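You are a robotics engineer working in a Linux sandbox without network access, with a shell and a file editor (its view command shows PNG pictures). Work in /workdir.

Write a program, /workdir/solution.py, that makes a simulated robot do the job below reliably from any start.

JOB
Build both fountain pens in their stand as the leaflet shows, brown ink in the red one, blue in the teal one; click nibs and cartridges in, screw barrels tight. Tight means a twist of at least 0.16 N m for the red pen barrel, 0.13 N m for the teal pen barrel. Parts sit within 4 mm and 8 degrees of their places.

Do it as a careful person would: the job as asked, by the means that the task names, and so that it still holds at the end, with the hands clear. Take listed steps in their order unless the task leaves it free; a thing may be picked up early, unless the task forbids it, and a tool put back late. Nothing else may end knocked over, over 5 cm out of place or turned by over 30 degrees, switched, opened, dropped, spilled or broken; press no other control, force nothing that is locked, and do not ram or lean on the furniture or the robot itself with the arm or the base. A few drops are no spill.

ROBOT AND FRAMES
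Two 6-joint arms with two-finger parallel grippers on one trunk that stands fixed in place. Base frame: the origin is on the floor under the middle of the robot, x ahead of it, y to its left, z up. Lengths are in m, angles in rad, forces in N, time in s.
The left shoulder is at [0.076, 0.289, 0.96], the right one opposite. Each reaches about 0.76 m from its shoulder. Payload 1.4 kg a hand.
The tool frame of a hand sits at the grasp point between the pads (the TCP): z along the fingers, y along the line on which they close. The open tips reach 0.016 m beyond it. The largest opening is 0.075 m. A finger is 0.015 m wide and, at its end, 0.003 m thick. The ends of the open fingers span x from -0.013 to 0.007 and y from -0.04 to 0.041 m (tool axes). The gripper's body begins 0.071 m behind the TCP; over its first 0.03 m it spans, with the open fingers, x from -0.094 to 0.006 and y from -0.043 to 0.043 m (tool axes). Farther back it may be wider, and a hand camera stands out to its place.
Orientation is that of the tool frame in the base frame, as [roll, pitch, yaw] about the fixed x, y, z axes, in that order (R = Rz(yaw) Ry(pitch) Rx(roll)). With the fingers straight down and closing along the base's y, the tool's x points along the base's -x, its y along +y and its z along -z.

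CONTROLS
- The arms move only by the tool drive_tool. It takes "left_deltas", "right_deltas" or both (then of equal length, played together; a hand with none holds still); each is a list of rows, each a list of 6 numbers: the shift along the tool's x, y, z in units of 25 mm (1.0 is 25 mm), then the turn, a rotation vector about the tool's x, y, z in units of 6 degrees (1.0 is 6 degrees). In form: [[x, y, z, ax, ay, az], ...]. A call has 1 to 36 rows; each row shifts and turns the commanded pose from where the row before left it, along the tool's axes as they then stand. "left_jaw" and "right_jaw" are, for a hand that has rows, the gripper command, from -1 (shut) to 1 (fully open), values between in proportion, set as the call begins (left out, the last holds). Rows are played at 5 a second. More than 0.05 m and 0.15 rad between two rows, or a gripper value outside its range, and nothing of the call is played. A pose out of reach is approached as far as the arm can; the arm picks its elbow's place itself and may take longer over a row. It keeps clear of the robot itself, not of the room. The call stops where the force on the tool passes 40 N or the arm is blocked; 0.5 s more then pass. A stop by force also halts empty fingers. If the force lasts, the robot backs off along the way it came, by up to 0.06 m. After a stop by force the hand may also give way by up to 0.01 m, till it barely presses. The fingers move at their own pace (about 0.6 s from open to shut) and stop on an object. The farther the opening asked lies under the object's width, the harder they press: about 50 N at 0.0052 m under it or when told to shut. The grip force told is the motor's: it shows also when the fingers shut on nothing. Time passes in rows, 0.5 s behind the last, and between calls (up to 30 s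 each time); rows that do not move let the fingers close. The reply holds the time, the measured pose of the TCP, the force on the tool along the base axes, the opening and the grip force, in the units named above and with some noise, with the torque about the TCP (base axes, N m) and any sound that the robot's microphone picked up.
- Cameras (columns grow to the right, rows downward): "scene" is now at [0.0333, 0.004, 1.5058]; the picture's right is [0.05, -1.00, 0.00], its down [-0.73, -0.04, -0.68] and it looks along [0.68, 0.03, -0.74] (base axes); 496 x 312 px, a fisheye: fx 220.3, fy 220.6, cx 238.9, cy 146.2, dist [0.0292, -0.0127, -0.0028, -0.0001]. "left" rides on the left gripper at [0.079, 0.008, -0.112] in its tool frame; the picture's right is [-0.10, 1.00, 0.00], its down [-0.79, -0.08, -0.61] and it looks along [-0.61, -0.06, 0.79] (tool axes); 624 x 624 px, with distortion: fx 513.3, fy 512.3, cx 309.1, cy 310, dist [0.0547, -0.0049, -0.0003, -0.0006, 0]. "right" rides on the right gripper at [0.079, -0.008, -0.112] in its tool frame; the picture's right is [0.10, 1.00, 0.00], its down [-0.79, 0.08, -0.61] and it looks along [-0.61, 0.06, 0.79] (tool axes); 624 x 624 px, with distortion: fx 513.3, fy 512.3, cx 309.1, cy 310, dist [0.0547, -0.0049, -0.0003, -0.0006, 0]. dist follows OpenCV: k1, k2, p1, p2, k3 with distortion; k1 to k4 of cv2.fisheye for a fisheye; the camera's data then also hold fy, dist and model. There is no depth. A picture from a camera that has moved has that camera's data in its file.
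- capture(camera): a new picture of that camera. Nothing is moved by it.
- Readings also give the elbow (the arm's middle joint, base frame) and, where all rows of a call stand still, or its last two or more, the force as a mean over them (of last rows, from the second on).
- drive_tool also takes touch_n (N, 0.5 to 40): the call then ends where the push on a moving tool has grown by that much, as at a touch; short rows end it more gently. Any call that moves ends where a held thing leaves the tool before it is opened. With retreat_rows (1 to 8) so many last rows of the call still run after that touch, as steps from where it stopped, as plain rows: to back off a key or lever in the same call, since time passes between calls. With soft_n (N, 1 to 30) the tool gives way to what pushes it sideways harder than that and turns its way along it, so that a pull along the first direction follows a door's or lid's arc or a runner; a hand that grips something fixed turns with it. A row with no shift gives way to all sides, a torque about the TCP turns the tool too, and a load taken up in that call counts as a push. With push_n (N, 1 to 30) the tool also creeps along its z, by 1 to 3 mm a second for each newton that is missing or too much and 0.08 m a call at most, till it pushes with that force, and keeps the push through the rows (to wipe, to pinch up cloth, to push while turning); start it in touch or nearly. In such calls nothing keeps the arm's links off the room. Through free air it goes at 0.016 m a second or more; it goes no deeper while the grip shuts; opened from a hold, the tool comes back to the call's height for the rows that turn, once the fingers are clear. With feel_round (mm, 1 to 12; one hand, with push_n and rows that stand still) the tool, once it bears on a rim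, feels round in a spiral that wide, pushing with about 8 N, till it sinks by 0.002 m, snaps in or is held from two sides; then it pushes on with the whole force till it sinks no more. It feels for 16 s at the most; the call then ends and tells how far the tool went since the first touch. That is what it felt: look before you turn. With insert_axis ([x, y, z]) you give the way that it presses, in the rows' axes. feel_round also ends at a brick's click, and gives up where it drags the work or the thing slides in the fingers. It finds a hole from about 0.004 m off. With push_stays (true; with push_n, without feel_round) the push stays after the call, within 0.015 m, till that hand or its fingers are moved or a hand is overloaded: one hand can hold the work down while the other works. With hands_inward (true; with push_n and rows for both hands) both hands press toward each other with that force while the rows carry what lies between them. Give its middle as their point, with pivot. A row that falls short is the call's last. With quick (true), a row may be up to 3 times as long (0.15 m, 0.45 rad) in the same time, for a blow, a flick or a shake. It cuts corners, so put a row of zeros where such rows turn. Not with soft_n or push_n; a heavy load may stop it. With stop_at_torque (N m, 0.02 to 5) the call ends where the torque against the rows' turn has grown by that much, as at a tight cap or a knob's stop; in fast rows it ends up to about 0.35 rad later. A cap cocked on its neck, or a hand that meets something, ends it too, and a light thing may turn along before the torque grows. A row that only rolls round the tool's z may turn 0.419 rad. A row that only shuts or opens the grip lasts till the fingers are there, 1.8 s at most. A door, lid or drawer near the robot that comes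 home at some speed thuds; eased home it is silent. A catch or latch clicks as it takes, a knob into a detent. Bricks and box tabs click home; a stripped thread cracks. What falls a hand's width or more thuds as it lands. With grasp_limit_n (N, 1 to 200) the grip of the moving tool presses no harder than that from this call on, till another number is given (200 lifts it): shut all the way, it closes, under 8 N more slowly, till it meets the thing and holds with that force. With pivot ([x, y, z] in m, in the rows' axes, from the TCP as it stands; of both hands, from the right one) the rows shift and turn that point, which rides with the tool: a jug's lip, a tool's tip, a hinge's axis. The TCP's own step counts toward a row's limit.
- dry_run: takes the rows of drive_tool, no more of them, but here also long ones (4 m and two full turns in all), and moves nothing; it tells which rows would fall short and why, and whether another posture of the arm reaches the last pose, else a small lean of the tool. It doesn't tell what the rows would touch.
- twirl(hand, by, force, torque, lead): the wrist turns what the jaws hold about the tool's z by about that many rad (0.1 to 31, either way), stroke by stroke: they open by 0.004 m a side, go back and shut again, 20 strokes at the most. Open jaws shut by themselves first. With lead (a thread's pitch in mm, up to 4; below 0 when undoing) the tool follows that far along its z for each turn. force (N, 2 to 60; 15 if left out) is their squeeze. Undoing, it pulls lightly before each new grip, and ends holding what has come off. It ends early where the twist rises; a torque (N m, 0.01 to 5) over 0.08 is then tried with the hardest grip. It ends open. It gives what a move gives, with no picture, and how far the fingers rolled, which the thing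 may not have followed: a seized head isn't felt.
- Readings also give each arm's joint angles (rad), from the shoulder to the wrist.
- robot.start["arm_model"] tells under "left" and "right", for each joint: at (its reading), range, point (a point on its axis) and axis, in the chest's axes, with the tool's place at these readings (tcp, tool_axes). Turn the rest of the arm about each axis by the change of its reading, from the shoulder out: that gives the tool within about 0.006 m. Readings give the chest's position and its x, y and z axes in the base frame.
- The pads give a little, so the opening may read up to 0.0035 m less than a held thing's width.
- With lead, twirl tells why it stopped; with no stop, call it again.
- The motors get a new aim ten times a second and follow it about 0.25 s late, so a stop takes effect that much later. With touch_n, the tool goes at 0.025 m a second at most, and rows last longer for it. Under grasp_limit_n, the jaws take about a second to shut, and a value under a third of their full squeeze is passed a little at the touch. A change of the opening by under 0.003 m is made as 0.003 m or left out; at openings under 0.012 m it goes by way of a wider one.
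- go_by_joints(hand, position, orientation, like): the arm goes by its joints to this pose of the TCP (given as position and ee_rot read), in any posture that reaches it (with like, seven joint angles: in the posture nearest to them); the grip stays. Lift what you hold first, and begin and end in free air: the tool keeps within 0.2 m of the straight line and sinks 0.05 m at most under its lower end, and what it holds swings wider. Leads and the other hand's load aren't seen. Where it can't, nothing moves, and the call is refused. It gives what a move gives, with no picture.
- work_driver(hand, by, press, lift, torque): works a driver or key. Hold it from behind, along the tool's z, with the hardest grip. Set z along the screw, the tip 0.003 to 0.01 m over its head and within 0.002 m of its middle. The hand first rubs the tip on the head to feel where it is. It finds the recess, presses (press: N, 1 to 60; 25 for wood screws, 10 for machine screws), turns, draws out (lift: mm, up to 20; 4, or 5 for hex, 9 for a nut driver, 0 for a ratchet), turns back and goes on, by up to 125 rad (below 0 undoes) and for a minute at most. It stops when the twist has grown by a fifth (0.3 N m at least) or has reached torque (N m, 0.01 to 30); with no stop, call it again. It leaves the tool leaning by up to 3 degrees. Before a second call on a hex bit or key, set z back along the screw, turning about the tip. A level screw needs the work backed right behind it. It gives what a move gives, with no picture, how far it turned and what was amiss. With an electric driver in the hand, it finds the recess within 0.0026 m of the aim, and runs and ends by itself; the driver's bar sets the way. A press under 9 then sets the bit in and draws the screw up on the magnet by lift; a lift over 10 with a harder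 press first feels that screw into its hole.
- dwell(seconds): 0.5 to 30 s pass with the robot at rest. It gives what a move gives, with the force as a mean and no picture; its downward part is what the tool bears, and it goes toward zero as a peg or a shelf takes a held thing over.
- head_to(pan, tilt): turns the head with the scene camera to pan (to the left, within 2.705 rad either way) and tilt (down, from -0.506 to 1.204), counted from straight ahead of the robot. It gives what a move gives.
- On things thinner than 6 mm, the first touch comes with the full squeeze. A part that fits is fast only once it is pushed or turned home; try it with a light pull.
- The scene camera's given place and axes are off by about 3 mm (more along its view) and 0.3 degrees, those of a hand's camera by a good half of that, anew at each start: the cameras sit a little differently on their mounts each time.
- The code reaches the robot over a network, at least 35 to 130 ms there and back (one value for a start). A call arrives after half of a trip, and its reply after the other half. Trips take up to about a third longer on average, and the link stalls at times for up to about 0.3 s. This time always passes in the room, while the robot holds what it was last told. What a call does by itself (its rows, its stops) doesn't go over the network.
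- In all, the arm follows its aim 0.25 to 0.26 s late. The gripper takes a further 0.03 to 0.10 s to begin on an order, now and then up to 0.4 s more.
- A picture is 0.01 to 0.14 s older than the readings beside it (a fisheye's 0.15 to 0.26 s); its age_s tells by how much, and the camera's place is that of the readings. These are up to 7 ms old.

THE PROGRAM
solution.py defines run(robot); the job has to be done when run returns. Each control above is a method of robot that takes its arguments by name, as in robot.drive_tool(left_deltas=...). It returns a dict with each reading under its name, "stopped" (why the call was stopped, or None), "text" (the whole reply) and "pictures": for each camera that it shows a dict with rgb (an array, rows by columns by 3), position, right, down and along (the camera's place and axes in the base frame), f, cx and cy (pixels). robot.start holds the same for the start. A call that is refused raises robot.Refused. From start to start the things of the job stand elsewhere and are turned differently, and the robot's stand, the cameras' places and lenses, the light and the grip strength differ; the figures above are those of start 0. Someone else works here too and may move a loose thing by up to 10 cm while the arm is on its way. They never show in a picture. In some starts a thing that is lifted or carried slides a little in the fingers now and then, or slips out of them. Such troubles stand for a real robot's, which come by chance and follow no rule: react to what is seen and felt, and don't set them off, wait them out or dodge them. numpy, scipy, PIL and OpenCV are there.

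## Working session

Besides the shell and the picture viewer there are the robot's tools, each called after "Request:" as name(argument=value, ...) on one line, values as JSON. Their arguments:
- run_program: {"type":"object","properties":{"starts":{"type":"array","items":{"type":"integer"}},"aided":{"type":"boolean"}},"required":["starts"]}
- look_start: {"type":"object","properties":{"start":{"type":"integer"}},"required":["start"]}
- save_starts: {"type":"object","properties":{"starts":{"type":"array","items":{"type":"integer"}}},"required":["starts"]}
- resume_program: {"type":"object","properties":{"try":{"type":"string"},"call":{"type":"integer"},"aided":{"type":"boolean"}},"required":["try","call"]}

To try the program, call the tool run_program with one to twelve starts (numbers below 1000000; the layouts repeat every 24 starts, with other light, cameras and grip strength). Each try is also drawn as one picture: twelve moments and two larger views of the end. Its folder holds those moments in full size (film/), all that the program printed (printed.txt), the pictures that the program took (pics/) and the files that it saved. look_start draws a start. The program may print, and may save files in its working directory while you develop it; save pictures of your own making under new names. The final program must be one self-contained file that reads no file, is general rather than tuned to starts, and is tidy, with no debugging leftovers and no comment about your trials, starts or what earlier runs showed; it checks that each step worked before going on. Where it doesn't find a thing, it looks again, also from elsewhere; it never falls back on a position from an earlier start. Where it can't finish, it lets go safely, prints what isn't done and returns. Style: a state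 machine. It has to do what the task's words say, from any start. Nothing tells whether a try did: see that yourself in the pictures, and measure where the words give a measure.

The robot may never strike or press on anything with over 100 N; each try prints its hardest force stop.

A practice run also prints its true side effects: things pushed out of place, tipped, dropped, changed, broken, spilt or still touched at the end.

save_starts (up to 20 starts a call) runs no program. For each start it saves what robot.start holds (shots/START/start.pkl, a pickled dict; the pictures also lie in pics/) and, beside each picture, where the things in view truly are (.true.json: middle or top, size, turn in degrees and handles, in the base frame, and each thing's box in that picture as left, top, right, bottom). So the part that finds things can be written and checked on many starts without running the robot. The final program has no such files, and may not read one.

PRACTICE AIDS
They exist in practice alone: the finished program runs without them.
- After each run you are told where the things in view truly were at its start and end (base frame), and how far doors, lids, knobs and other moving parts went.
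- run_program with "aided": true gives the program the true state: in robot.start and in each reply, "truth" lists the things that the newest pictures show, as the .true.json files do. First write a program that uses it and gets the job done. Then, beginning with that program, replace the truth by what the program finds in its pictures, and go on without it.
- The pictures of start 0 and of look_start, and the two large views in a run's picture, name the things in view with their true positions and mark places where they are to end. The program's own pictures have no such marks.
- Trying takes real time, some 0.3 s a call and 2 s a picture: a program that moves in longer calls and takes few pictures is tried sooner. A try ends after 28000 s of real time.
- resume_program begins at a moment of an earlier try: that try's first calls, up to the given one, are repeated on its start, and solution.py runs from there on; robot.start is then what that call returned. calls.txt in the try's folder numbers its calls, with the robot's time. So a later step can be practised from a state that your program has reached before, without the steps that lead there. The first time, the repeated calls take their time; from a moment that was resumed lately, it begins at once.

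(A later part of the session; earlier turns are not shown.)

```bash
cd /workdir/dev/src; cat c_vision.py d_world.py
```

```text
# ---------------------------------------------------------------------------------------------
# Pictures
# ---------------------------------------------------------------------------------------------

# For each colour, blobs of (colour, weight, mean, spread) over log(R/G), log(B/G) and the log of
# the brightness against that of the picture's bright parts.
COLOUR_MODEL = (
    (RED, 1.0, (1.05, 0.00, -0.55), (0.35, 0.14, 0.50)),
    (TEAL, 1.0, (-0.90, 0.00, -0.50), (0.35, 0.12, 0.50)),
    (BLUE, 1.0, (-0.25, 0.80, -0.40), (0.20, 0.30, 0.50)),
    (BROWN, 0.5, (0.62, -0.50, -0.70), (0.15, 0.20, 0.35)),
    (GOLD, 0.7, (0.22, -0.90, -0.45), (0.10, 0.30, 0.50)),
    (WOOD, 1.0, (0.30, -0.45, -0.30), (0.09, 0.13, 0.35)),
    (GREY, 1.0, (-0.02, 0.04, -0.80), (0.07, 0.09, 0.28)),
    (BLACK, 1.0, (0.00, 0.00, -1.70), (0.13, 0.15, 0.45)),
    (PALE, 2.0, (0.02, -0.08, -0.12), (0.06, 0.09, 0.22)),
)


def bilinear(image, uv):
    """The image at pixel positions of any shape; the border is repeated."""
    flat = uv.reshape(-1, 2).astype(np.float32)
    padded = np.zeros((-(-len(flat) // 1024) * 1024 + 1024, 2), np.float32)
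    padded[:len(flat)] = flat
    out = cv2.remap(image, padded.reshape(-1, 1024, 2), None, cv2.INTER_LINEAR, borderMode=cv2.BORDER_REPLICATE)
    return out.reshape(len(padded), -1)[:len(flat)].reshape(uv.shape[:-1] + image.shape[2:])


class View:
    """A picture, its lens, and for each pixel how likely it shows each colour."""

    def __init__(self, camera, picture):
        self.camera = camera
        self.fisheye = picture.get("model") == "fisheye"
        self.image = cv2.GaussianBlur(picture["rgb"].astype(np.float32), (0, 0), 0.4 if self.fisheye else 0.7)
        self.size = np.array(self.image.shape[1::-1])
        axes = np.array([picture["right"], picture["down"], picture["along"]], float).T
        self.given = Pose(Rotation.from_matrix(axes).as_matrix(), picture["position"])
        self.focal = np.array([picture["f"], picture.get("fy", picture["f"])], float)
        self.middle = np.array([picture["cx"], picture["cy"]], float)
        self.dist = np.array(picture["dist"], float)
        self.features = self.colour_features()
        self.likely = self.classify()
        self.blurred = {}

    def colour_features(self):
        log = np.log(self.image + 10)
        bright = log.max(2)
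        rg, bg = log[..., 0] - log[..., 1], log[..., 2] - log[..., 1]
        plain = (np.abs(rg) < 0.2) & (np.abs(bg + 0.05) < 0.27)
        level = np.percentile(bright[plain], 88) if plain.any() else bright.max()
        pale = plain & (bright > level - 0.3)
        cast = (np.median(rg[pale]) - 0.02, np.median(bg[pale]) + 0.06) if pale.any() else (0, 0)
        return np.dstack([rg - cast[0], bg - cast[1], bright - level]).astype(np.float32)

    def classify(self):
        likely = np.zeros((PALE + 1,) + self.image.shape[:2], np.float32)
        planes = cv2.split(self.features)
        for colour, weight, mean, spread in COLOUR_MODEL:
            square = sum(((plane - np.float32(m)) / np.float32(s)) ** 2 for plane, m, s in zip(planes, mean, spread))
            likely[colour] += np.float32(weight / np.prod(spread)) / (1 + square / 8) ** 5
        return likely / likely.sum(0)

    def colour_map(self, colour, blur=0):
        if blur and (colour, blur) not in self.blurred:
            self.blurred[colour, blur] = cv2.GaussianBlur(self.likely[colour], (0, 0), blur)
        return self.blurred[colour, blur] if blur else self.likely[colour]

    def shows(self, colours, uv, blur=0):
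        """How likely each pixel shows its colour; the colours go with the last index but one of uv."""
        out = np.zeros(uv.shape[:-1], np.float32)
        for colour in np.unique(colours[colours >= 0]):
            these = colours == colour
            out[..., these] = bilinear(self.colour_map(colour, blur), uv[..., these, :])
        return out

    def pixels(self, points):
        """Pixel positions of points in the camera's frame."""
        z = np.maximum(points[..., 2], 1e-3)
        x, y, k = points[..., 0] / z, points[..., 1] / z, self.dist
        r2 = x * x + y * y
        if self.fisheye:
            r = np.sqrt(r2) + 1e-12
            t = np.arctan(r)
            gain = t * (1 + t ** 2 * (k[0] + t ** 2 * (k[1] + t ** 2 * (k[2] + t ** 2 * k[3])))) / r
            u, v = x * gain, y * gain
        else:
            r2 = np.minimum(r2, 2)
            gain = 1 + r2 * (k[0] + r2 * (k[1] + r2 * k[4]))
            u = x * gain + 2 * k[2] * x * y + k[3] * (r2 + 2 * x * x)
            v = y * gain + 2 * k[3] * x * y + k[2] * (r2 + 2 * y * y)
        return np.stack([u, v], -1) * self.focal + self.middle

    def rays(self, uv):
        """Directions, in the camera's frame, of pixel positions."""
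        K = np.array([[self.focal[0], 0, self.middle[0]], [0, self.focal[1], self.middle[1]], [0, 0, 1]])
        undistort = cv2.fisheye.undistortPoints if self.fisheye else cv2.undistortPoints
        xy = undistort(np.asarray(uv, float).reshape(-1, 1, 2), K, self.dist).reshape(-1, 2)
        return unit(np.c_[xy, np.ones(len(xy))])

    def inside(self, uv, border=3):
        return ((uv > border) & (uv < self.size - 1 - border)).all(-1)

    def edge_score(self, edges, uv, reach, blur=0):
        """From -1 to 1: how well the colours on both sides of each edge are the expected ones."""
        before, behind = uv - reach * edges.normal, uv + reach * edges.normal
        inner = self.shows(edges.inner, before, blur) - self.shows(edges.inner, behind, blur)
        outer = self.shows(edges.outer, behind, blur) - self.shows(edges.outer, before, blur)
        return np.where(edges.outer >= 0, (inner + outer) / 2, inner)

    def find_edges(self, edges, width):
        """How far along its normal each edge lies in the picture, and whether it was found."""
        offsets = np.arange(-width - 0.5, width + 0.6, 0.5)
        uv = edges.uv + offsets[:, None, None] * edges.normal
        step = norm(bilinear(self.image, uv + 0.75 * edges.normal) - bilinear(self.image, uv - 0.75 * edges.normal))
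        fits = self.edge_score(edges, uv, edges.reach)
        peak = (step[1:-1] >= step[:-2]) & (step[1:-1] >= step[2:])
        worth = peak * np.sqrt(step[1:-1]) * (fits[1:-1] + 0.1) * (1 - 0.4 * (offsets[1:-1, None] / width) ** 2)
        i, k = worth.argmax(0) + 1, np.arange(len(edges.uv))
        a, b, c = step[i - 1, k], step[i, k], step[i + 1, k]
        shift = offsets[i] + 0.25 * np.clip((a - c) / np.minimum(a - 2 * b + c, -1e-6), -2, 2)
        return shift, (worth.max(0) > 0) & (fits[i, k] > 0.12) & (b > 6)


# ---------------------------------------------------------------------------------------------
# The filter: where the things and the hands truly are
# ---------------------------------------------------------------------------------------------

TABLE = 0.74
JOINT_PLAY = np.array([0.16, 0.12, 0.15, 0.25, 0.25, 0.35]) * DEG


class Thing:
    """A shape at a pose in its parent's frame: another thing, a hand, or the room (None)."""

    def __init__(self, name, shape, colour=None):
        self.name, self.shape, self.colour = name, shape, colour
        self.parent = self.local = self.slot = None
        self.pivot = np.zeros(3)


class ArmErrors:
    """Joint offsets, passing play, sag under gravity, backlash, and the camera's shift on its mount."""

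    OFFSET, PLAY, SAG, LASH, MOUNT = slice(0, 6), slice(6, 12), slice(12, 18), slice(18, 24), slice(24, 27)
    SIGMA = np.r_[np.array([1.2, 1.2, 1.5, 2.5, 2.5, 2.5]) * DEG, JOINT_PLAY,
                  np.array([0.01, 1.5, 2.5, 5, 5, 5]) * DEG, np.full(6, 0.25 * DEG), np.full(3, 2.2 * MM)]

    def __init__(self, hand, mount, slot):
        self.hand, self.mount, self.slot = hand, mount, slot
        self.values = np.zeros(len(self.SIGMA))
        self.q = None
        self.lash = 0.0
        self.gap = 0.075
        self.mount_known = False

    def effect(self, q):
        """The matrix that turns the error values into errors of the joint angles."""
        tool, points, axes = arm_chain(self.hand, q)
        lever = np.cross(axes, tool @ [-0.04, 0, -0.1] - points) @ -UP
        side = np.tanh(lever / 0.015)
        side[0] = self.lash
        return np.hstack([np.eye(6), np.eye(6), np.diag(lever), np.diag(side), np.zeros((6, 3))])

    def true_joints(self, q):
        return q + self.effect(q) @ self.values

    def read_joints(self, pose):
        """The joint readings at which the tool truly has this pose, or None."""
        true = inverse(self.hand, pose)
        if true is None:
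            return None
        q = true - self.effect(true) @ self.values
        return true - self.effect(q) @ self.values


class Edges:
    """Edge samples: pixel positions, normals, the colours expected on both sides, and derivatives."""

    FIELDS = ("uv", "normal", "inner", "outer", "owner", "motion", "point")

    def __init__(self, reach, **fields):
        self.reach = reach
        self.__dict__.update(fields)

    def where(self, keep):
        return Edges(self.reach, **{name: getattr(self, name)[keep] for name in self.FIELDS})

    def __len__(self):
        return len(self.uv)


class World:
    def __init__(self, mounts):
        n = len(ArmErrors.SIGMA)
        self.arms = {hand: ArmErrors(hand, mounts[hand], slice(i * n, (i + 1) * n)) for i, hand in enumerate(HANDS)}
        self.head = Thing("head", None)
        self.head.local, self.head.slot = Pose(), slice(2 * n, 2 * n + 6)
        self.cov = np.diag(np.r_[ArmErrors.SIGMA, ArmErrors.SIGMA, [0.3 * DEG] * 3, [3 * MM] * 3] ** 2)
        self.things = []
        self.scenery = []
        self.random = np.random.default_rng(0)

    # Bookkeeping

    def put(self, thing, parent, local, turn, shift, pivot=0.0):
        """Sets a thing's pose afresh; its doubts are about the parent's axes, at a height on its own axis."""
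        if thing.slot is None:
            thing.slot = slice(len(self.cov), len(self.cov) + 6)
            self.cov = np.pad(self.cov, (0, 6))
        if thing not in self.things:
            self.things.append(thing)
        thing.parent, thing.local, thing.pivot = parent, local, pivot * UP
        self.cov[thing.slot, :] = self.cov[:, thing.slot] = 0
        self.doubt(thing, turn, shift)

    def doubt(self, thing, turn, shift):
        self.cov[thing.slot, thing.slot] += np.diag(np.r_[turn * np.ones(3), shift * np.ones(3)] ** 2 + 1e-12)

    def hand_over(self, thing, parent, pivot=None):
        """Gives a thing another parent, keeping its pose and what is known about it."""
        pose, frame = self.pose(thing), self.pose(parent)
        twist = self.twist(thing) - self.twist(parent)
        if pivot is not None:
            thing.pivot = pivot * UP
        change = np.eye(len(self.cov))
        change[thing.slot] = np.vstack([frame.R.T @ twist[:3],
                                        frame.R.T @ (twist[3:] - skew(pose @ thing.pivot) @ twist[:3])])
        self.cov = change @ self.cov @ change.T + 1e-14 * np.eye(len(self.cov))
        thing.parent, thing.local = parent, frame.inv() @ pose

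    def constrain(self, thing, height, direction, value, sigma):
        """Tells the filter where a point of a thing's axis lies along a direction of its parent."""
        point = thing.local.along(height)
        h = np.zeros(len(self.cov))
        h[thing.slot] = np.r_[np.cross(point - thing.local @ thing.pivot, direction), direction]
        self.measure(h, value - point @ direction, sigma)

    def measure(self, h, surprise, sigma):
        gain = self.cov @ h / (h @ self.cov @ h + sigma ** 2)
        self.cov = self.cov - np.outer(gain, h @ self.cov)
        self.correct(gain * surprise)

    def forget(self, thing):
        if thing in self.things:
            self.things.remove(thing)
        thing.parent = thing.local = None

    def children(self, parent):
        return [thing for thing in self.things if thing.parent is parent]

    def family(self, thing):
        return [thing] + [member for child in self.children(thing) for member in self.family(child)]

    def joints_read(self, hand, q):
        """Takes in new joint readings; the play is drawn anew as the joints travel."""
        arm = self.arms[hand]
        if arm.q is not None:
            travel = q - arm.q
            arm.lash = np.clip(arm.lash - travel[0] / (0.15 * DEG), -1, 1)
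            self.shake(hand, np.abs(travel) / (6 * DEG) + norm(travel) / (40 * DEG))
        arm.q = q

    def shake(self, hand, amount):
        arm = self.arms[hand]
        keep = np.exp(-amount * np.ones(6))
        index = arm.slot.start + np.arange(6, 12)
        arm.values[arm.PLAY] *= keep
        self.cov[index, :] *= keep[:, None]
        self.cov[:, index] *= keep
        self.cov[index, index] += JOINT_PLAY ** 2 * (1 - keep ** 2)

    def correct(self, delta):
        for arm in self.arms.values():
            arm.values += delta[arm.slot]
        for thing in self.things + [self.head]:
            d = delta[thing.slot]
            thing.local = thing.local.turned(rot_vec(d[:3]), thing.local @ thing.pivot).shifted(d[3:])

    def snapshot(self):
        return ([arm.values.copy() for arm in self.arms.values()],
                [(thing, thing.local) for thing in self.things + [self.head]], self.cov.copy())

    def restore(self, snapshot):
        values, locals_, cov = snapshot
        self.cov = np.pad(cov, (0, len(self.cov) - len(cov)))
        for arm, value in zip(self.arms.values(), values):
            arm.values = value.copy()
        for thing, local in locals_:
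            thing.local = local

    # Poses, and how they change with the filter's values: rows of spin, then speed at the origin

    def tool(self, hand):
        arm = self.arms[hand]
        return forward(hand, arm.true_joints(arm.q))

    def pose(self, frame):
        if frame is None:
            return Pose()
        if isinstance(frame, str):
            return self.tool(frame)
        return self.pose(frame.parent) @ frame.local

    def twist(self, frame):
        if frame is None:
            return np.zeros((6, len(self.cov)))
        if isinstance(frame, str):
            arm = self.arms[frame]
            out = np.zeros((6, len(self.cov)))
            J = jacobian(frame, arm.true_joints(arm.q), np.zeros(3))
            out[:, arm.slot] = np.vstack([J[3:], J[:3]]) @ arm.effect(arm.q)
            return out
        out = self.twist(frame.parent)
        R = self.pose(frame.parent).R
        out[:, frame.slot] = np.block([[R, np.zeros((3, 3))], [skew(self.pose(frame) @ frame.pivot) @ R, R]])
        return out

    def eye(self, view):
        """The true pose of a picture's camera."""
        if view.camera == "scene":
            return view.given @ self.head.local
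        arm = self.arms[view.camera]
        return self.tool(view.camera) @ arm.mount.shifted(arm.values[arm.MOUNT])

    def eye_twist(self, view):
        if view.camera == "scene":
            out, R = np.zeros((6, len(self.cov))), view.given.R
            out[:, self.head.slot] = np.block([[R, np.zeros((3, 3))], [skew(view.given.p) @ R, R]])
            return out
        arm = self.arms[view.camera]
        out = self.twist(view.camera)
        out[3:, arm.slot][:, arm.MOUNT] = self.tool(view.camera).R
        return out

    def spread(self, frame, other, point):
        """Covariance of a point of one frame against another frame."""
        twist = self.twist(frame) - self.twist(other)
        J = twist[3:] - skew(point) @ twist[:3]
        return J @ self.cov @ J.T

    # Seeing

    def solids(self, camera, without=None):
        solids = [(thing.shape, self.pose(thing)) for thing in self.things] + self.scenery
        for hand, arm in self.arms.items():
            if hand != without:
                solids += hand_solids(self.tool(hand), arm.gap, with_camera=hand != camera)
        return solids

    def sight_fingers(self, view):
        """Finds a hand camera's shift on its mount from the outline of the open fingers."""
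        arm = self.arms[view.camera]
        if arm.mount_known or arm.gap < 0.05:
            return
        sides = np.diff(FINGER_OUTLINE, axis=0)
        points = np.vstack([FINGER_OUTLINE[:-1] + (i + 0.5) / 12 * sides for i in range(12)]) + arm.gap / 2 * EY
        ahead = points + 0.01 * np.tile(sides, (12, 1))
        points, ahead = (arm.mount.inv() @ np.vstack([p, p * [1, -1, 1]]) for p in (points, ahead))
        outward = unit(view.pixels(ahead) - view.pixels(points)) @ [[0, -1], [1, 0]]
        outward[len(outward) // 2:] *= -1
        brightness = np.log(view.image.sum(2) + 30)
        shift = np.zeros(3)
        for reach, step, count in ((2.5, 0.7, 7), (1.2, 0.25, 3), (0.8, 0.1, 3)):
            grid = np.array(list(itertools.product(range(-count, count + 1), repeat=3)))
            tries = shift + grid * step * MM * [1, 1, 2]
            uv = view.pixels(points - tries[:, None])
            contrast = np.tanh(bilinear(brightness, uv + reach * outward) - bilinear(brightness, uv - reach * outward))
            best = contrast.mean(1).argmax()
            shift = tries[best]
        arm.mount_known = (contrast[best] > 0.08).reshape(2, -1).mean(1).min() > 0.7
        if arm.mount_known:
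            for direction, value, sigma in zip(arm.mount.R.T, shift, (0.2, 0.3, 0.5)):
                h = np.zeros(len(self.cov))
                h[arm.slot][arm.MOUNT] = direction
                self.measure(h, value - direction @ arm.values[arm.MOUNT], sigma * MM)

    def edges(self, view, things):
        """The edges of these things that the picture should show."""
        eye, eye_twist = self.eye(view), self.eye_twist(view)
        reach = 1.5 if view.fisheye else 2.5
        parts = []
        for thing in things:
            pose = eye.inv() @ self.pose(thing)
            distance = norm(pose @ thing.shape.centre)
            points, tangents = thing.shape.edges(pose.inv().p, 2 * reach * distance / view.focal[0])
            parts.append((pose @ points, tangents @ pose.R.T, np.full(len(points), self.things.index(thing))))
        points, tangents, owner = (np.concatenate(column) for column in zip(*parts))
        uv = view.pixels(points)
        seen = view.inside(uv, 4) & (points[:, 2] > 0.03)
        points, tangents, owner, uv = points[seen], tangents[seen], owner[seen], uv[seen]
        normal = unit(view.pixels(points + 1e-5 * tangents) - uv) @ [[0, 1], [-1, 0]]
        inner = outer = np.zeros(0, int)
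        keep = np.zeros(0, bool)
        if len(uv):
            probes = uv + np.array([-reach, reach, -0.3, 0.3, -3 * reach, 3 * reach])[:, None, None] * normal
            found = cast_all(self.solids(view.camera), eye.p, view.rays(probes) @ eye.R.T)
            depth, colour, index = (a.reshape(6, -1) for a in found)
            own = (index[2:4] == owner) & (np.abs(depth[2:4] - norm(points)) < 2.5 * MM + 0.008 * norm(points))
            first = own[0] & ((depth[0] <= depth[1]) | ~own[1])
            inner, outer = np.where(first, colour[0], colour[1]), np.where(first, colour[1], colour[0])
            normal = np.where(first[:, None], normal, -normal)
            blocked = ((colour == HIDDEN) & (depth < norm(points) + 3 * MM)).any(0)
            keep = own.any(0) & ~blocked & (inner >= 0) & (inner != outer)
            keep &= (colour[0] == colour[2]) & (colour[1] == colour[3]) & (depth.min(0) > norm(points) - 0.03)
        slope = np.stack([view.pixels(points + 1e-6 * e) - uv for e in np.eye(3)], -1) / 1e-6 @ eye.R.T
        points = eye @ points
        motion = np.concatenate([np.cross(points[:, None], slope), slope], -1)
        edges = Edges(reach, uv=uv, normal=normal, inner=inner, outer=outer, owner=owner, motion=motion, point=points)
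        edges = edges.where(keep)
        twists = {i: self.twist(self.things[i]) - eye_twist for i in np.unique(edges.owner)}
        motion = np.zeros((len(edges), 2, len(self.cov)))
        for i, twist in twists.items():
            motion[edges.owner == i] = edges.motion[edges.owner == i] @ twist
        edges.motion = motion
        return edges

    def doubt_in_pixels(self, edges):
        some = edges.motion[::max(1, len(edges) // 20)].reshape(-1, len(self.cov))
        return np.sqrt(((some @ self.cov) * some).sum(1).max())

    def search(self, view, edges):
        """The change of the filter's values, within their doubt, that best lays the edges on their colours."""
        edges = edges.where(slice(None, None, max(1, len(edges) // 160)))
        root = np.linalg.cholesky(self.cov + 1e-16 * np.eye(len(self.cov)))
        moves, sizes, ways = np.linalg.svd(edges.motion.reshape(-1, len(root)) @ root, full_matrices=False)
        k = int(np.clip((sizes / np.sqrt(len(edges)) > 0.7).sum(), 2, 7))
        moves = moves[:, :k] * sizes[:k]
        mean, cov = np.zeros(k), 1.8 * np.eye(k)
        for turn in range(11):
            tries = self.random.multivariate_normal(mean, cov, 1200 if turn == 0 else 300)
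            wander = np.sqrt(((moves @ cov) * moves).sum(1).mean())
            blur = 8 if wander > 25 else 4 if wander > 8 else 2 if wander > 3 else 1
            uv = edges.uv + (tries @ moves.T).reshape(len(tries), -1, 2)
            score = (view.edge_score(edges, uv, max(edges.reach, 1.2 * blur), blur) * view.inside(uv, 0)).mean(1)
            best = tries[np.argsort(0.002 * (tries ** 2).sum(1) - score)[:20]]
            mean, cov = best.mean(0), 0.75 * np.cov(best.T) + 0.25 * cov
        return root @ ways[:k].T @ mean

    def refine(self, view, things, delta, widths):
        """Iterated Kalman update on the things' edges, begun `delta` away from the prior."""
        self.correct(delta)
        n = len(self.cov)
        root = np.linalg.cholesky(self.cov + 1e-16 * np.eye(n))
        normal_matrix = None
        for width in widths:
            edges = self.edges(view, things)
            if len(edges) < 6:
                break
            shift, found = view.find_edges(edges, width)
            owners, group, counts = np.unique(edges.owner, return_inverse=True, return_counts=True)
            H = np.einsum("ik,ikj->ij", edges.normal, edges.motion)
            # Besides, each thing's edges may be a little too wide, and shifted, in each picture.
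            member = np.eye(len(owners))[group]
            A = np.hstack([H @ root, 0.3 * member, 0.1 * member * edges.normal[:, :1], 0.1 * member * edges.normal[:, 1:]])
            target = shift + H @ delta
            precision = found / (0.45 ** 2 * np.maximum(1, counts[group] / 50))
            miss = shift
            for _ in range(4):
                weight = precision / (1 + (miss / max(0.6, width / 4)) ** 2) ** 2
                normal_matrix = A.T @ (A * weight[:, None]) + np.eye(A.shape[1])
                solution = np.linalg.solve(normal_matrix, A.T @ (weight * target))
                miss = target - A @ solution
            self.correct(root @ solution[:n] - delta)
            delta = root @ solution[:n]
        if normal_matrix is None:
            return self.cov
        return root @ np.linalg.inv(normal_matrix)[:n, :n] @ root.T

    def agreement(self, view, things):
        """For each thing: how many of its edge samples should show, and what share of them does."""
        edges = self.edges(view, things)
        shift, found = view.find_edges(edges, 2.0) if len(edges) else (np.zeros(0), np.zeros(0, bool))
        good = found & (np.abs(shift) < 1.3)
        result = {}
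        for thing in things:
            these = edges.owner == self.things.index(thing)
            result[thing] = (int(these.sum()), float(good[these].mean()) if these.any() else 0.0)
        return result

    def observe(self, view, things=None):
        """Fits these things, or all. Gives, for each that should show, whether it does."""
        before = self.snapshot()
        prior = self.cov
        counts = np.bincount(self.edges(view, things or self.things).owner, minlength=len(self.things))
        order = sorted(self.things, key=lambda thing: -counts[self.things.index(thing)])
        accepted, seen = [], {}
        for thing in order:
            if counts[self.things.index(thing)] < 8:
                continue
            edges = self.edges(view, [thing])
            if len(edges) < 14:
                continue
            seen[thing] = self.fit(view, thing, edges)
            if seen[thing]:
                accepted.append(thing)
        if accepted:
            delta = self.change_since(before)
            self.restore(before)
            self.cov = prior
            self.cov = self.refine(view, accepted, delta, (2.5, 2))
        return seen

    def fit(self, view, thing, edges):
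        """Fits one thing: first where it is expected, then by a search within its doubt."""
        start = self.snapshot()
        doubt = self.doubt_in_pixels(edges)
        best = (0.0, None)
        for attempt in range(3):
            if attempt == 0 and doubt > 12:
                continue
            delta = self.search(view, edges) if attempt else np.zeros(len(self.cov))
            self.cov = self.refine(view, [thing], delta, (6, 4, 2.5) if doubt > 1.5 else (3, 2))
            count, share = self.agreement(view, [thing])[thing]
            share *= min(1, count / (0.6 * len(edges)))
            if share > best[0]:
                best = (share, self.snapshot())
            self.restore(start)
            if share > 0.72 or doubt < 2:
                break
        thing.share = best[0]
        if best[0] < 0.5:
            return False
        self.restore(best[1])
        return True

    def refit(self, view, thing):
        edges = self.edges(view, [thing])
        return len(edges) >= 14 and self.fit(view, thing, edges)

    def adopt(self, view, thing, pose, turn, shift):
        """Takes in a thing that was just spotted at about this pose; False if its edges don't bear that out."""
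        start = self.snapshot()
        self.put(thing, None, pose, turn, shift, thing.shape.centre[2])
        self.cov = self.refine(view, [thing], np.zeros(len(self.cov)), (9, 6, 4, 2.5))
        count, thing.share = self.agreement(view, [thing])[thing]
        if count >= 10 and thing.share > 0.35:
            return True
        self.forget(thing)
        self.restore(start)
        return False

    def change_since(self, snapshot):
        delta = np.zeros(len(self.cov))
        for arm, value in zip(self.arms.values(), snapshot[0]):
            delta[arm.slot] = arm.values - value
        for thing, local in snapshot[1]:
            delta[thing.slot] = np.r_[vec_of(thing.local.R @ local.R.T), thing.local @ thing.pivot - local @ thing.pivot]
        return delta
```

```bash
cd /workdir/dev/src; cat e_rig.py f1_plan.py f2_kinds.py
```

```text
# ---------------------------------------------------------------------------------------------
# Driving the arms
# ---------------------------------------------------------------------------------------------

STIFFNESS = np.array([80.0, 80.0, 80.0, 10.0, 10.0, 10.0])
FRICTION_BAND = np.array([0.3, 1.5, 1.0, 1.05, 0.82, 0.8]) * DEG
JOINT_SCATTER = np.array([0.06, 0.1, 0.16, 0.3, 0.12, 0.2]) * DEG
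TRUST = np.array([0.7, 0.7, 0.6, 0.3, 0.5, 0.3])
FULL_GAP = 0.075
REST_ROW = [0.0] * 6


class Trouble(Exception):
    """A step did not work out."""


class Servo:
    """One arm's commanded joints. A joint moves only once its aim leads it by enough to beat its
    friction; that lead is learnt for both ways."""

    def __init__(self, hand, q):
        self.hand, self.aim = hand, q.copy()
        self.forth, self.back = FRICTION_BAND.copy(), -FRICTION_BAND

    def lead(self, way):
        return np.where(way > 0, self.forth, np.where(way < 0, self.back, (self.forth + self.back) / 2))

    def aims_along(self, q, path):
        """Aims that draw the joints from q through the path, and the way that each joint goes last."""
        lead, way, aims = self.aim - q, np.zeros(6), []
        for goal in path:
            moving = np.abs(goal - q) > 0.015 * DEG
            way = np.where(moving, np.sign(goal - q), way)
            wanted = np.where(moving, self.lead(way), lead)
            if not aims and np.abs(wanted - lead).max() > 0.3 * DEG:
                aims.append(q + lead + 0.9 * (wanted - lead))
            q, lead = np.where(moving, goal, q), wanted
            aims.append(q + lead)
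        return aims, way

    def learn(self, before, after, way):
        lead = self.aim - after
        stuck = np.abs(after - before) < 0.03 * DEG
        change = np.where(way == 0, 0, lead + way * stuck * 0.04 * DEG - self.lead(way)) * np.where(stuck, 1, TRUST)
        shared = np.clip(norm(after - before) / (8 * DEG), 0, 1)
        self.forth = self.forth + change * np.where(way > 0, 1, shared)
        self.back = self.back + change * np.where(way < 0, 1, shared)
        width = np.clip(self.forth - self.back, 1.2 * FRICTION_BAND, 3.2 * FRICTION_BAND)
        self.forth, self.back = (np.where(way < 0, self.back + width, self.forth),
                                 np.where(way < 0, self.back, self.forth - width))

    def rows(self, aims):
        """The rows of drive_tool that lead through these aims."""
        rows = []
        for aim in aims:
            aim = np.clip(aim, JOINT_LOW + 0.02, JOINT_HIGH - 0.01)
            start, end = forward(self.hand, self.aim), forward(self.hand, aim)
            count = int(max(norm(end.p - start.p) / 0.035, np.abs(aim - self.aim).sum() / 0.14)) + 1
            for share in np.arange(1, count + 1) / count:
                end = forward(self.hand, self.aim + share * (aim - self.aim))
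                step = start.inv() @ end
                rows.append(np.r_[step.p / 0.025, vec_of(step.R) / (6 * DEG)].tolist())
                start = end
            self.aim = aim
        return rows


class Rig:
    """The robot, kept in step with the filter."""

    def __init__(self, robot):
        self.robot = robot
        start = robot.start
        pictures = {hand: start["pictures"].get(hand) or robot.capture(camera=hand)["pictures"][hand] for hand in HANDS}
        views = [View(hand, pictures[hand]) for hand in HANDS]
        self.world = World({view.camera: self.read_pose(start, view.camera).inv() @ view.given for view in views})
        self.reply = None
        self.sounds = ""
        self.take(start)
        for view in views:
            self.world.sight_fingers(view)
        self.servos = {hand: Servo(hand, self.joints(hand)) for hand in HANDS}
        self.aim_unsure = set(HANDS)

    # Readings

    @staticmethod
    def read_pose(reply, hand):
        return Pose(Rotation.from_euler("xyz", reply[hand + "_ee_rot"]).as_matrix(), reply[hand + "_position"])

    def joints(self, hand):
        return self.world.arms[hand].q

    def gap(self, hand):
        return self.world.arms[hand].gap

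    def force(self, hand):
        return np.array(self.reply[hand + "_ft_force"])

    def pressed(self, hand):
        """Whether the force on the tool is more than the joints' friction explains."""
        return self.force(hand)[2] > 8 or norm(self.force(hand)) > 14

    def twist_on(self, hand, line):
        """The torque on the tool about the z axis of a pose."""
        lever = self.world.tool(hand).p - line.p
        return (self.reply[hand + "_torque"] + np.cross(lever, self.force(hand))) @ line.axis

    def take(self, reply):
        self.reply = reply
        self.sounds += str(reply.get("heard") or "")
        for hand in HANDS:
            self.take_joints(hand, np.delete(reply[hand + "_joint angles"], 2), self.read_pose(reply, hand))
            self.world.arms[hand].gap = reply[hand + "_finger_gap"]
        return reply

    def take_joints(self, hand, q, pose):
        """The joint angles are told coarsely; the tool's pose refines them."""
        tool = forward(hand, q)
        weight = np.array([6, 6, 6, 1, 1, 1])
        J = jacobian(hand, q, tool.p) * weight[:, None]
        left = np.r_[pose.p - tool.p, vec_of(pose.R @ tool.R.T)] * weight
        self.world.joints_read(hand, q + np.linalg.solve(J.T @ J + 0.1 * np.eye(6), J.T @ left))

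    def picture(self, camera):
        view = View(camera, self.robot.capture(camera=camera)["pictures"][camera])
        if camera in HANDS:
            self.take_joints(camera, self.joints(camera), view.given @ self.world.arms[camera].mount.inv())
            self.world.sight_fingers(view)
        return view

    def head_picture(self, pan, tilt):
        self.take(self.robot.head_to(pan=pan, tilt=tilt))
        return self.picture("scene")

    # Moves

    def send(self, hand, aims, gap=None, squeeze=200, wait=0, rest=1):
        """Plays the aims between rows of waiting and of rest; the fingers start for `gap` at once."""
        servo = self.servos[hand]
        rows = [REST_ROW] * wait + servo.rows(aims) + [REST_ROW] * rest
        options = {}
        if gap is not None:
            options = {hand + "_jaw": float(np.clip(2 * gap / FULL_GAP - 1, -1, 1)), "grasp_limit_n": squeeze}
        for first in range(0, len(rows), 36):
            reply = self.take(self.robot.drive_tool(**{hand + "_deltas": rows[first:first + 36]}, **options))
            if reply["stopped"]:
                servo.aim = self.joints(hand) + servo.lead(np.zeros(6))
                self.aim_unsure.add(hand)
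                raise Trouble(f"the {hand} arm was stopped ({reply['stopped']})")

    def follow(self, hand, path, free=True, **options):
        """Draws the joint readings through the path; in free air the friction is learnt on the way."""
        servo, before = self.servos[hand], self.joints(hand)
        aims, way = servo.aims_along(before, path)
        self.send(hand, aims, **options)
        if free and not self.pressed(hand):
            servo.learn(before, self.joints(hand), way)

    def readings_for(self, hand, tools):
        path = [self.world.arms[hand].read_joints(tool) for tool in tools]
        if any(joint_margin(q) < 0 for q in path):
            raise Trouble(f"the {hand} arm does not reach that far")
        return path

    def slide(self, hand, goal, **options):
        """Goes straight to a true tool pose."""
        start = self.world.tool(hand)
        count = int(max(norm(goal.p - start.p), 0.1 * norm(vec_of(start.R.T @ goal.R))) / 0.008) + 1
        tools = [start.toward(goal, (i + 1) / count) for i in range(count)]
        self.follow(hand, self.readings_for(hand, tools), **options)

    def travel(self, hand, goal, **options):
        """Goes round everything to a true tool pose; False if there is no way."""
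        q = self.world.arms[hand].read_joints(goal)
        gap = max(self.gap(hand), options.get("gap") or 0)
        route = plan_route(Room(self.world, hand), q, gap) if joint_margin(q) > 0 else None
        if route:
            self.follow(hand, route, **options)
        return bool(route)

    def park(self, hand):
        goal = forward(hand, parked(hand))
        if norm(self.world.tool(hand).p - goal.p) > 0.04 and not self.travel(hand, goal):
            raise Trouble(f"the {hand} arm has no free way back")
        if hand in self.aim_unsure:
            aim = forward(hand, self.servos[hand].aim)
            self.take(self.robot.go_by_joints(hand=hand, position=aim.p.tolist(), like=self.reply[hand + "_joint angles"],
                                              orientation=Rotation.from_matrix(aim.R).as_euler("xyz").tolist()))
            self.servos[hand].forth, self.servos[hand].back = FRICTION_BAND.copy(), -FRICTION_BAND
            self.aim_unsure.remove(hand)

    def miss(self, hand, goal, point):
        """The shift of a point in the tool's frame, and the turn, that are left to the goal."""
        tool = self.world.tool(hand)
        return goal @ point - tool @ point, vec_of(goal.R @ tool.R.T)

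    def settle(self, hand, goal, tolerance, point=(0, 0, 0), slack=(UP, 1.0), tries=5):
        """Brings a point of the tool to its place in the goal pose, and tells how far off it stays. Along the
        direction in `slack` it may be that many times further off. Each joint that moves adds its own scatter,
        so as few move as will do."""
        direction, times = slack
        weight = np.diag([1, 1, 1, 0.04, 0.04, 0.04])
        weight[:3, :3] -= (1 - 1 / times) * np.outer(direction, direction)
        for attempt in range(tries + 1):
            wanted = weight @ np.concatenate(self.miss(hand, goal, point))
            if norm(wanted) < tolerance * (1 + 0.1 * attempt) or attempt == tries or (attempt and self.pressed(hand)):
                return norm(wanted)
            q, arm = self.joints(hand), self.world.arms[hand]
            J = weight @ jacobian(hand, arm.true_joints(q), self.world.tool(hand) @ point)
            used = np.array(list(itertools.product((0, 1), repeat=6))[1:])
            normal = J.T @ J * used[:, None] * used[..., None] + 1e-6 * np.eye(6)
            steps = np.linalg.solve(normal, (J.T @ wanted * used)[..., None])[..., 0]
            cost = norm(steps @ J.T - wanted) ** 2 + used @ (norm(J.T) * JOINT_SCATTER) ** 2
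            self.follow(hand, [q + steps[cost.argmin()]], rest=2)

    def jaw(self, hand, gap, squeeze=200):
        self.send(hand, [], gap, squeeze, rest=2 if squeeze == 200 else 6)

    def relax(self, hand):
        """Takes the strain out of the arm, so that it does not jump when the fingers open."""
        self.send(hand, [self.joints(hand) + self.servos[hand].lead(np.zeros(6))])

    def load_lead(self, hand, q, point, force):
        """How far the aims must lead for the tool to bear with a force on a point of it."""
        true = self.world.arms[hand].true_joints(q)
        return jacobian(hand, true, forward(hand, true) @ point)[:3].T @ force / STIFFNESS

    def bearing_aim(self, hand, goal, point, force):
        """The aim at which the tool, stopped at the goal on its way down, bears on a point with this force."""
        q, above = self.readings_for(hand, [goal, goal.shifted(5 * MM * UP)])
        return q + self.servos[hand].lead(np.sign(q - above) * np.any(force)) + self.load_lead(hand, q, point, force)
# ---------------------------------------------------------------------------------------------
# Keeping clear
# ---------------------------------------------------------------------------------------------

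FINGER_WIRE = np.unique(np.vstack([piece.wire(0.02) for piece in FINGERS[1]]).round(5), axis=0)
BODY_WIRE = np.vstack([piece.wire(0.04) for piece in PALM + CAMERA_BODY])
HAND_BALLS = np.array([(0, 0, -5, 22), (-12, 0, -30, 35), (-15, 0, -68, 52), (-65, 0, -68, 52),
                       (-48, 0, -120, 44), (30, 0, -121, 22), (87, 0, -123, 32)]) * MM
LEVER_DOUBT = 0.035


def arm_balls(hand, q):
    """Balls around the forearm and the wrist."""
    _, points, axes = arm_chain(hand, q)
    forearm = np.linspace(points[2], points[3], 6)
    motor = points[4] + np.outer([0, 0.04, 0.07], SIDE[hand] * axes[4])
    return np.vstack([forearm, motor]), np.r_[np.full(6, 0.045), np.full(3, 0.036)]


def whole_arm_balls(hand, q):
    centres, radii = arm_balls(hand, q)
    return np.vstack([centres, forward(hand, q) @ HAND_BALLS[:, :3]]), np.r_[radii, HAND_BALLS[:, 3]]


def arms_apart(world, hand, tools):
    """Whether the other arm, where it is, is well away from these poses of a hand."""
    other = world.arms[OTHER[hand]]
    there, their_radii = whole_arm_balls(other.hand, other.true_joints(other.q))
    balls = [whole_arm_balls(hand, q) for q in (inverse(hand, tool) for tool in tools) if q is not None]
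    return all((norm(centres[:, None] - there) - radii[:, None] - their_radii).min() > 0.04 for centres, radii in balls)


class Room:
    """What one hand has to keep clear of. Its fingers and its load may touch the things in `touching`."""

    def __init__(self, world, hand, touching=(), without_other_arm=False, on_table=False):
        self.world, self.hand, self.on_table = world, hand, on_table
        carried = [thing for part in world.things if part.parent == hand for thing in world.family(part)]
        self.load = [(thing.shape, world.tool(hand).inv() @ world.pose(thing)) for thing in carried]
        self.solids = [(thing.shape, world.pose(thing), thing in touching)
                       for thing in world.things if thing not in carried]
        self.solids += [(shape, pose, False) for shape, pose in world.scenery]
        balls = [(pose @ shape.balls()[0], shape.balls()[1], np.full(len(shape.balls()[1]), touch))
                 for shape, pose, touch in self.solids]
        self.other = (np.zeros((0, 3)), np.zeros(0))
        if not without_other_arm:
            other = world.arms[OTHER[hand]]
            self.other = whole_arm_balls(other.hand, other.true_joints(other.q))
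        balls.append((*self.other, np.zeros(len(self.other[1]), bool)))
        self.centres, self.radii, self.touch = (np.concatenate(column) for column in zip(*balls))

    def clearance(self, tools, gap, load=None, most=0.06):
        """The least room around the hand at each pose, less an allowance far from the fingertips."""
        R, p = np.array([tool.R for tool in tools]), np.array([tool.p for tool in tools])
        fingers = FINGER_WIRE + [0, gap / 2, 0]
        own = np.vstack([fingers, fingers * [1, -1, 1], BODY_WIRE])
        points = own @ R.transpose(0, 2, 1) + p[:, None]
        if self.on_table:
            points[:, own[:, 2] > -0.02, 2] = np.maximum(points[:, own[:, 2] > -0.02, 2], TABLE + 0.018)
        room = self.outside(points, LEVER_DOUBT * norm(own), False)

        middle = p + R @ [0, 0, -0.09]
        near = norm(self.centres - np.clip(self.centres, middle.min(0), middle.max(0))) < 0.15 + most + self.radii
        if near.any():
            local = (self.centres[near] - p[:, None]) @ R
            size = self.radii[near] + LEVER_DOUBT * norm(local)
            for piece in PALM + CAMERA_BODY:
                room = np.minimum(room, (piece.distance(local) - size).min(1))
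            local[..., 1] = np.abs(local[..., 1]) - gap / 2
            for piece in FINGERS[1]:
                room = np.minimum(room, (piece.distance(local) - size + self.touch[near]).min(1))

        for shape, pose in self.load if load is None else load:
            centres = (pose @ shape.balls()[0]) @ R.transpose(0, 2, 1) + p[:, None]
            room = np.minimum(room, self.outside(centres, shape.balls()[1], True))
        return np.minimum(room, most)

    def outside(self, points, radii, is_load):
        """For each set of balls, how far it is from the table, the big things and, for a load, the parts."""
        room = points[..., 2] - TABLE + (is_load and self.on_table)
        for shape, pose, touch in self.solids:
            if not touch if is_load else isinstance(shape, Convex):
                room = np.minimum(room, shape.distance(pose.inv() @ points))
        return (room - radii).min(1)

    def arm_clearance(self, q):
        """The room around the forearm and the wrist, for true joint angles."""
        centres, radii = arm_balls(self.hand, q)
        room = self.outside(centres[None], radii, False)[0]
        if len(self.other[1]):
            room = min(room, (norm(centres[:, None] - self.other[0]) - radii[:, None] - self.other[1]).min())
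        return room

    def path_clearance(self, path, gap):
        """The room at each of these joint readings."""
        true = [self.world.arms[self.hand].true_joints(q) for q in path]
        return np.minimum(self.clearance([forward(self.hand, q) for q in true], gap),
                          [self.arm_clearance(q) for q in true])


def joint_line(start, end, step=0.05):
    count = int(np.abs((end - start) * [1, 1, 1, 0.6, 0.6, 0.4]).sum() / step) + 1
    return list(np.linspace(start, end, count + 1)[1:])


def plan_route(room, goal, gap, margin=0.02):
    """Joint readings that lead to the goal readings with room to spare, or None."""
    world, hand = room.world, room.hand
    start = world.arms[hand].q
    ends = [forward(hand, start), forward(hand, goal)]
    end_room = room.path_clearance([start, goal], gap)

    def free(a, b):
        path = joint_line(a, b, 0.035)
        tools = [forward(hand, q) for q in path]
        allowed = margin
        for end, given in zip(ends, end_room):
            away = np.array([norm(tool.p - end.p) + 0.1 * norm(vec_of(tool.R.T @ end.R)) for tool in tools])
            allowed = np.minimum(allowed, given - MM + 0.15 * away)
        return (room.path_clearance(path, gap) >= allowed).all()

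    def raised(end, height):
        return inverse(hand, end.shifted(height * UP + 0.4 * height * unit(arm_base(hand) - end.p) * [1, 1, 0]))

    def detours():
        yield []
        for height in (0.03, 0.06, 0.1, 0.15):
            a, b = (raised(end, height) for end in ends)
            yield from ([a], [b], [a, b])
        for _ in range(60):
            a, b = (inverse(hand, end.shifted(world.random.uniform([-0.08, -0.08, 0], [0.03, 0.08, 0.15])))
                    for end in ends)
            yield [a, b]
            yield [a, parked(hand), b]

    for vias in detours():
        corners = [start] + vias + [goal]
        legs = list(zip(corners, corners[1:]))
        if all(joint_margin(q) > 0.03 for q in vias) and all(free(a, b) for a, b in legs):
            return [q for a, b in legs for q in joint_line(a, b, 0.09)]
    return None


def parked(hand):
    return inverse(hand, Pose(tool_axes(0, 10 * DEG), [0.27, 0.42 * SIDE[hand], 1.0]))


def rate_poses(room, options, gap, load=None, need=3 * MM):
    """Scores lists of true tool poses by their worst joint margin and room: 0 is just fit, 1 is ample."""
    arm = room.world.arms[room.hand]
    scores = np.full(len(options), -np.inf)
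    for i, tools in enumerate(options):
        if all(joint_margin(inverse(room.hand, tool)) > 0 for tool in tools):
            scores[i] = (min(joint_margin(arm.read_joints(tool)) for tool in tools) - 0.07) / 0.16
    fit = np.flatnonzero(scores > 0)
    if len(fit):
        clear = room.clearance([tool for i in fit for tool in options[i]], gap, load, most=0.03)
        scores[fit] = np.minimum(scores[fit], (clear.reshape(len(fit), -1).min(1) - need) / (10 * MM))
    for i in np.flatnonzero(scores > 0):
        scores[i] = min(scores[i], room.arm_clearance(inverse(room.hand, options[i][0])) / 0.02)
    return np.where(scores > 0, np.minimum(scores, 1) + 0.05 * np.minimum(scores, 2), -np.inf)


def viewpoints(world, hand, targets, merit, distances=(0.2, 0.25, 0.32), margin=0.02):
    """Tool poses from which the hand's camera sees the target points, the best first.
    `merit` rates the camera's line of sight."""
    middle = np.mean(targets, axis=0)
    mount = world.arms[hand].mount
    sight = mount.R @ unit([0, -0.22, 1])
    tools, scores = [], []
    for heading, tilt, distance in itertools.product(range(-135, 136, 15), (-10, 5, 20, 35, 48), distances):
        R = tool_axes(heading * DEG, tilt * DEG)
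        tools.append(Pose(R, middle - R @ (mount.p + distance * sight)))
        scores.append(merit(R @ sight) - 4 * distance)
    scores = scores + 0.5 * rate_poses(Room(world, hand), [[tool] for tool in tools], FULL_GAP, need=margin)
    solids = world.solids(hand, without=hand)
    for i in np.argsort(-scores)[:40]:
        eye = tools[i] @ mount.p
        depth = cast_all(solids, eye, unit(targets - eye))[0]
        scores[i] += 10 - 3 * np.mean(depth < norm(targets - eye) - 0.02)
    return [tools[i] for i in np.argsort(-scores)[:40] if np.isfinite(scores[i])]
# ---------------------------------------------------------------------------------------------
# The parts
# ---------------------------------------------------------------------------------------------


class Kind:
    """A kind of part. Heights are in mm: `seat` on its base; over that, `entry` where it first meets the
    base, `lowered` where the fingers let it go, and `loose` where it then rests. On the part itself, the
    fingertips come down to `reach`, or take it at `waist` if it lies. `slot` is its place in a holder."""

    def __init__(self, name, shape, slot=None, **heights):
        self.name, self.shape = name, shape
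        self.slot = slot and Pose(p=np.array(slot) * MM)
        self.seat, self.entry, self.lowered, self.loose, self.reach, self.waist = (
            heights[key] * MM for key in ("seat", "entry", "lowered", "loose", "reach", "waist"))


CAP = Kind("cap", cap_shape, (25, 0, 24), seat=8, entry=24, lowered=3, loose=0, reach=33, waist=49)
NIB = Kind("nib section", nib_shape, seat=21, entry=39, lowered=9, loose=1.3, reach=43, waist=46)
INK = Kind("cartridge", cartridge_shape, (-25, 0, 34), seat=51, entry=11, lowered=2, loose=5, reach=18, waist=29)
BARREL = Kind("barrel", barrel_shape, (75, 0, 46), seat=52, entry=37, lowered=3, loose=2, reach=24, waist=34)
COLOUR_NAMES = {RED: "red", TEAL: "teal", BROWN: "brown", BLUE: "blue"}
INK_FOR = {RED: BROWN, TEAL: BLUE}


class Part(Thing):
    def __init__(self, kind, colour, base):
        super().__init__(f"{COLOUR_NAMES[colour]} {kind.name}", kind.shape(colour), colour)
        self.kind, self.base = kind, base
        self.seat = Pose(p=(SOCKET_X[colour] if kind is CAP else 0, 0, kind.seat))
        self.cap = self if kind is CAP else base.cap
        self.holder = None
        self.clicked = self.tight = self.done = False
        self.troubles = 0

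    @property
    def held(self):
        return self.parent in HANDS

    def place(self, world, rise=0.0):
        """Its pose in the room once it is in, or this far above that."""
        return world.pose(self.base) @ self.seat.shifted(rise * UP)

    def offset(self, world, height=0.0):
        """Where a point of its axis is against where it belongs."""
        return self.place(world, height).inv() @ world.pose(self).along(height)
```

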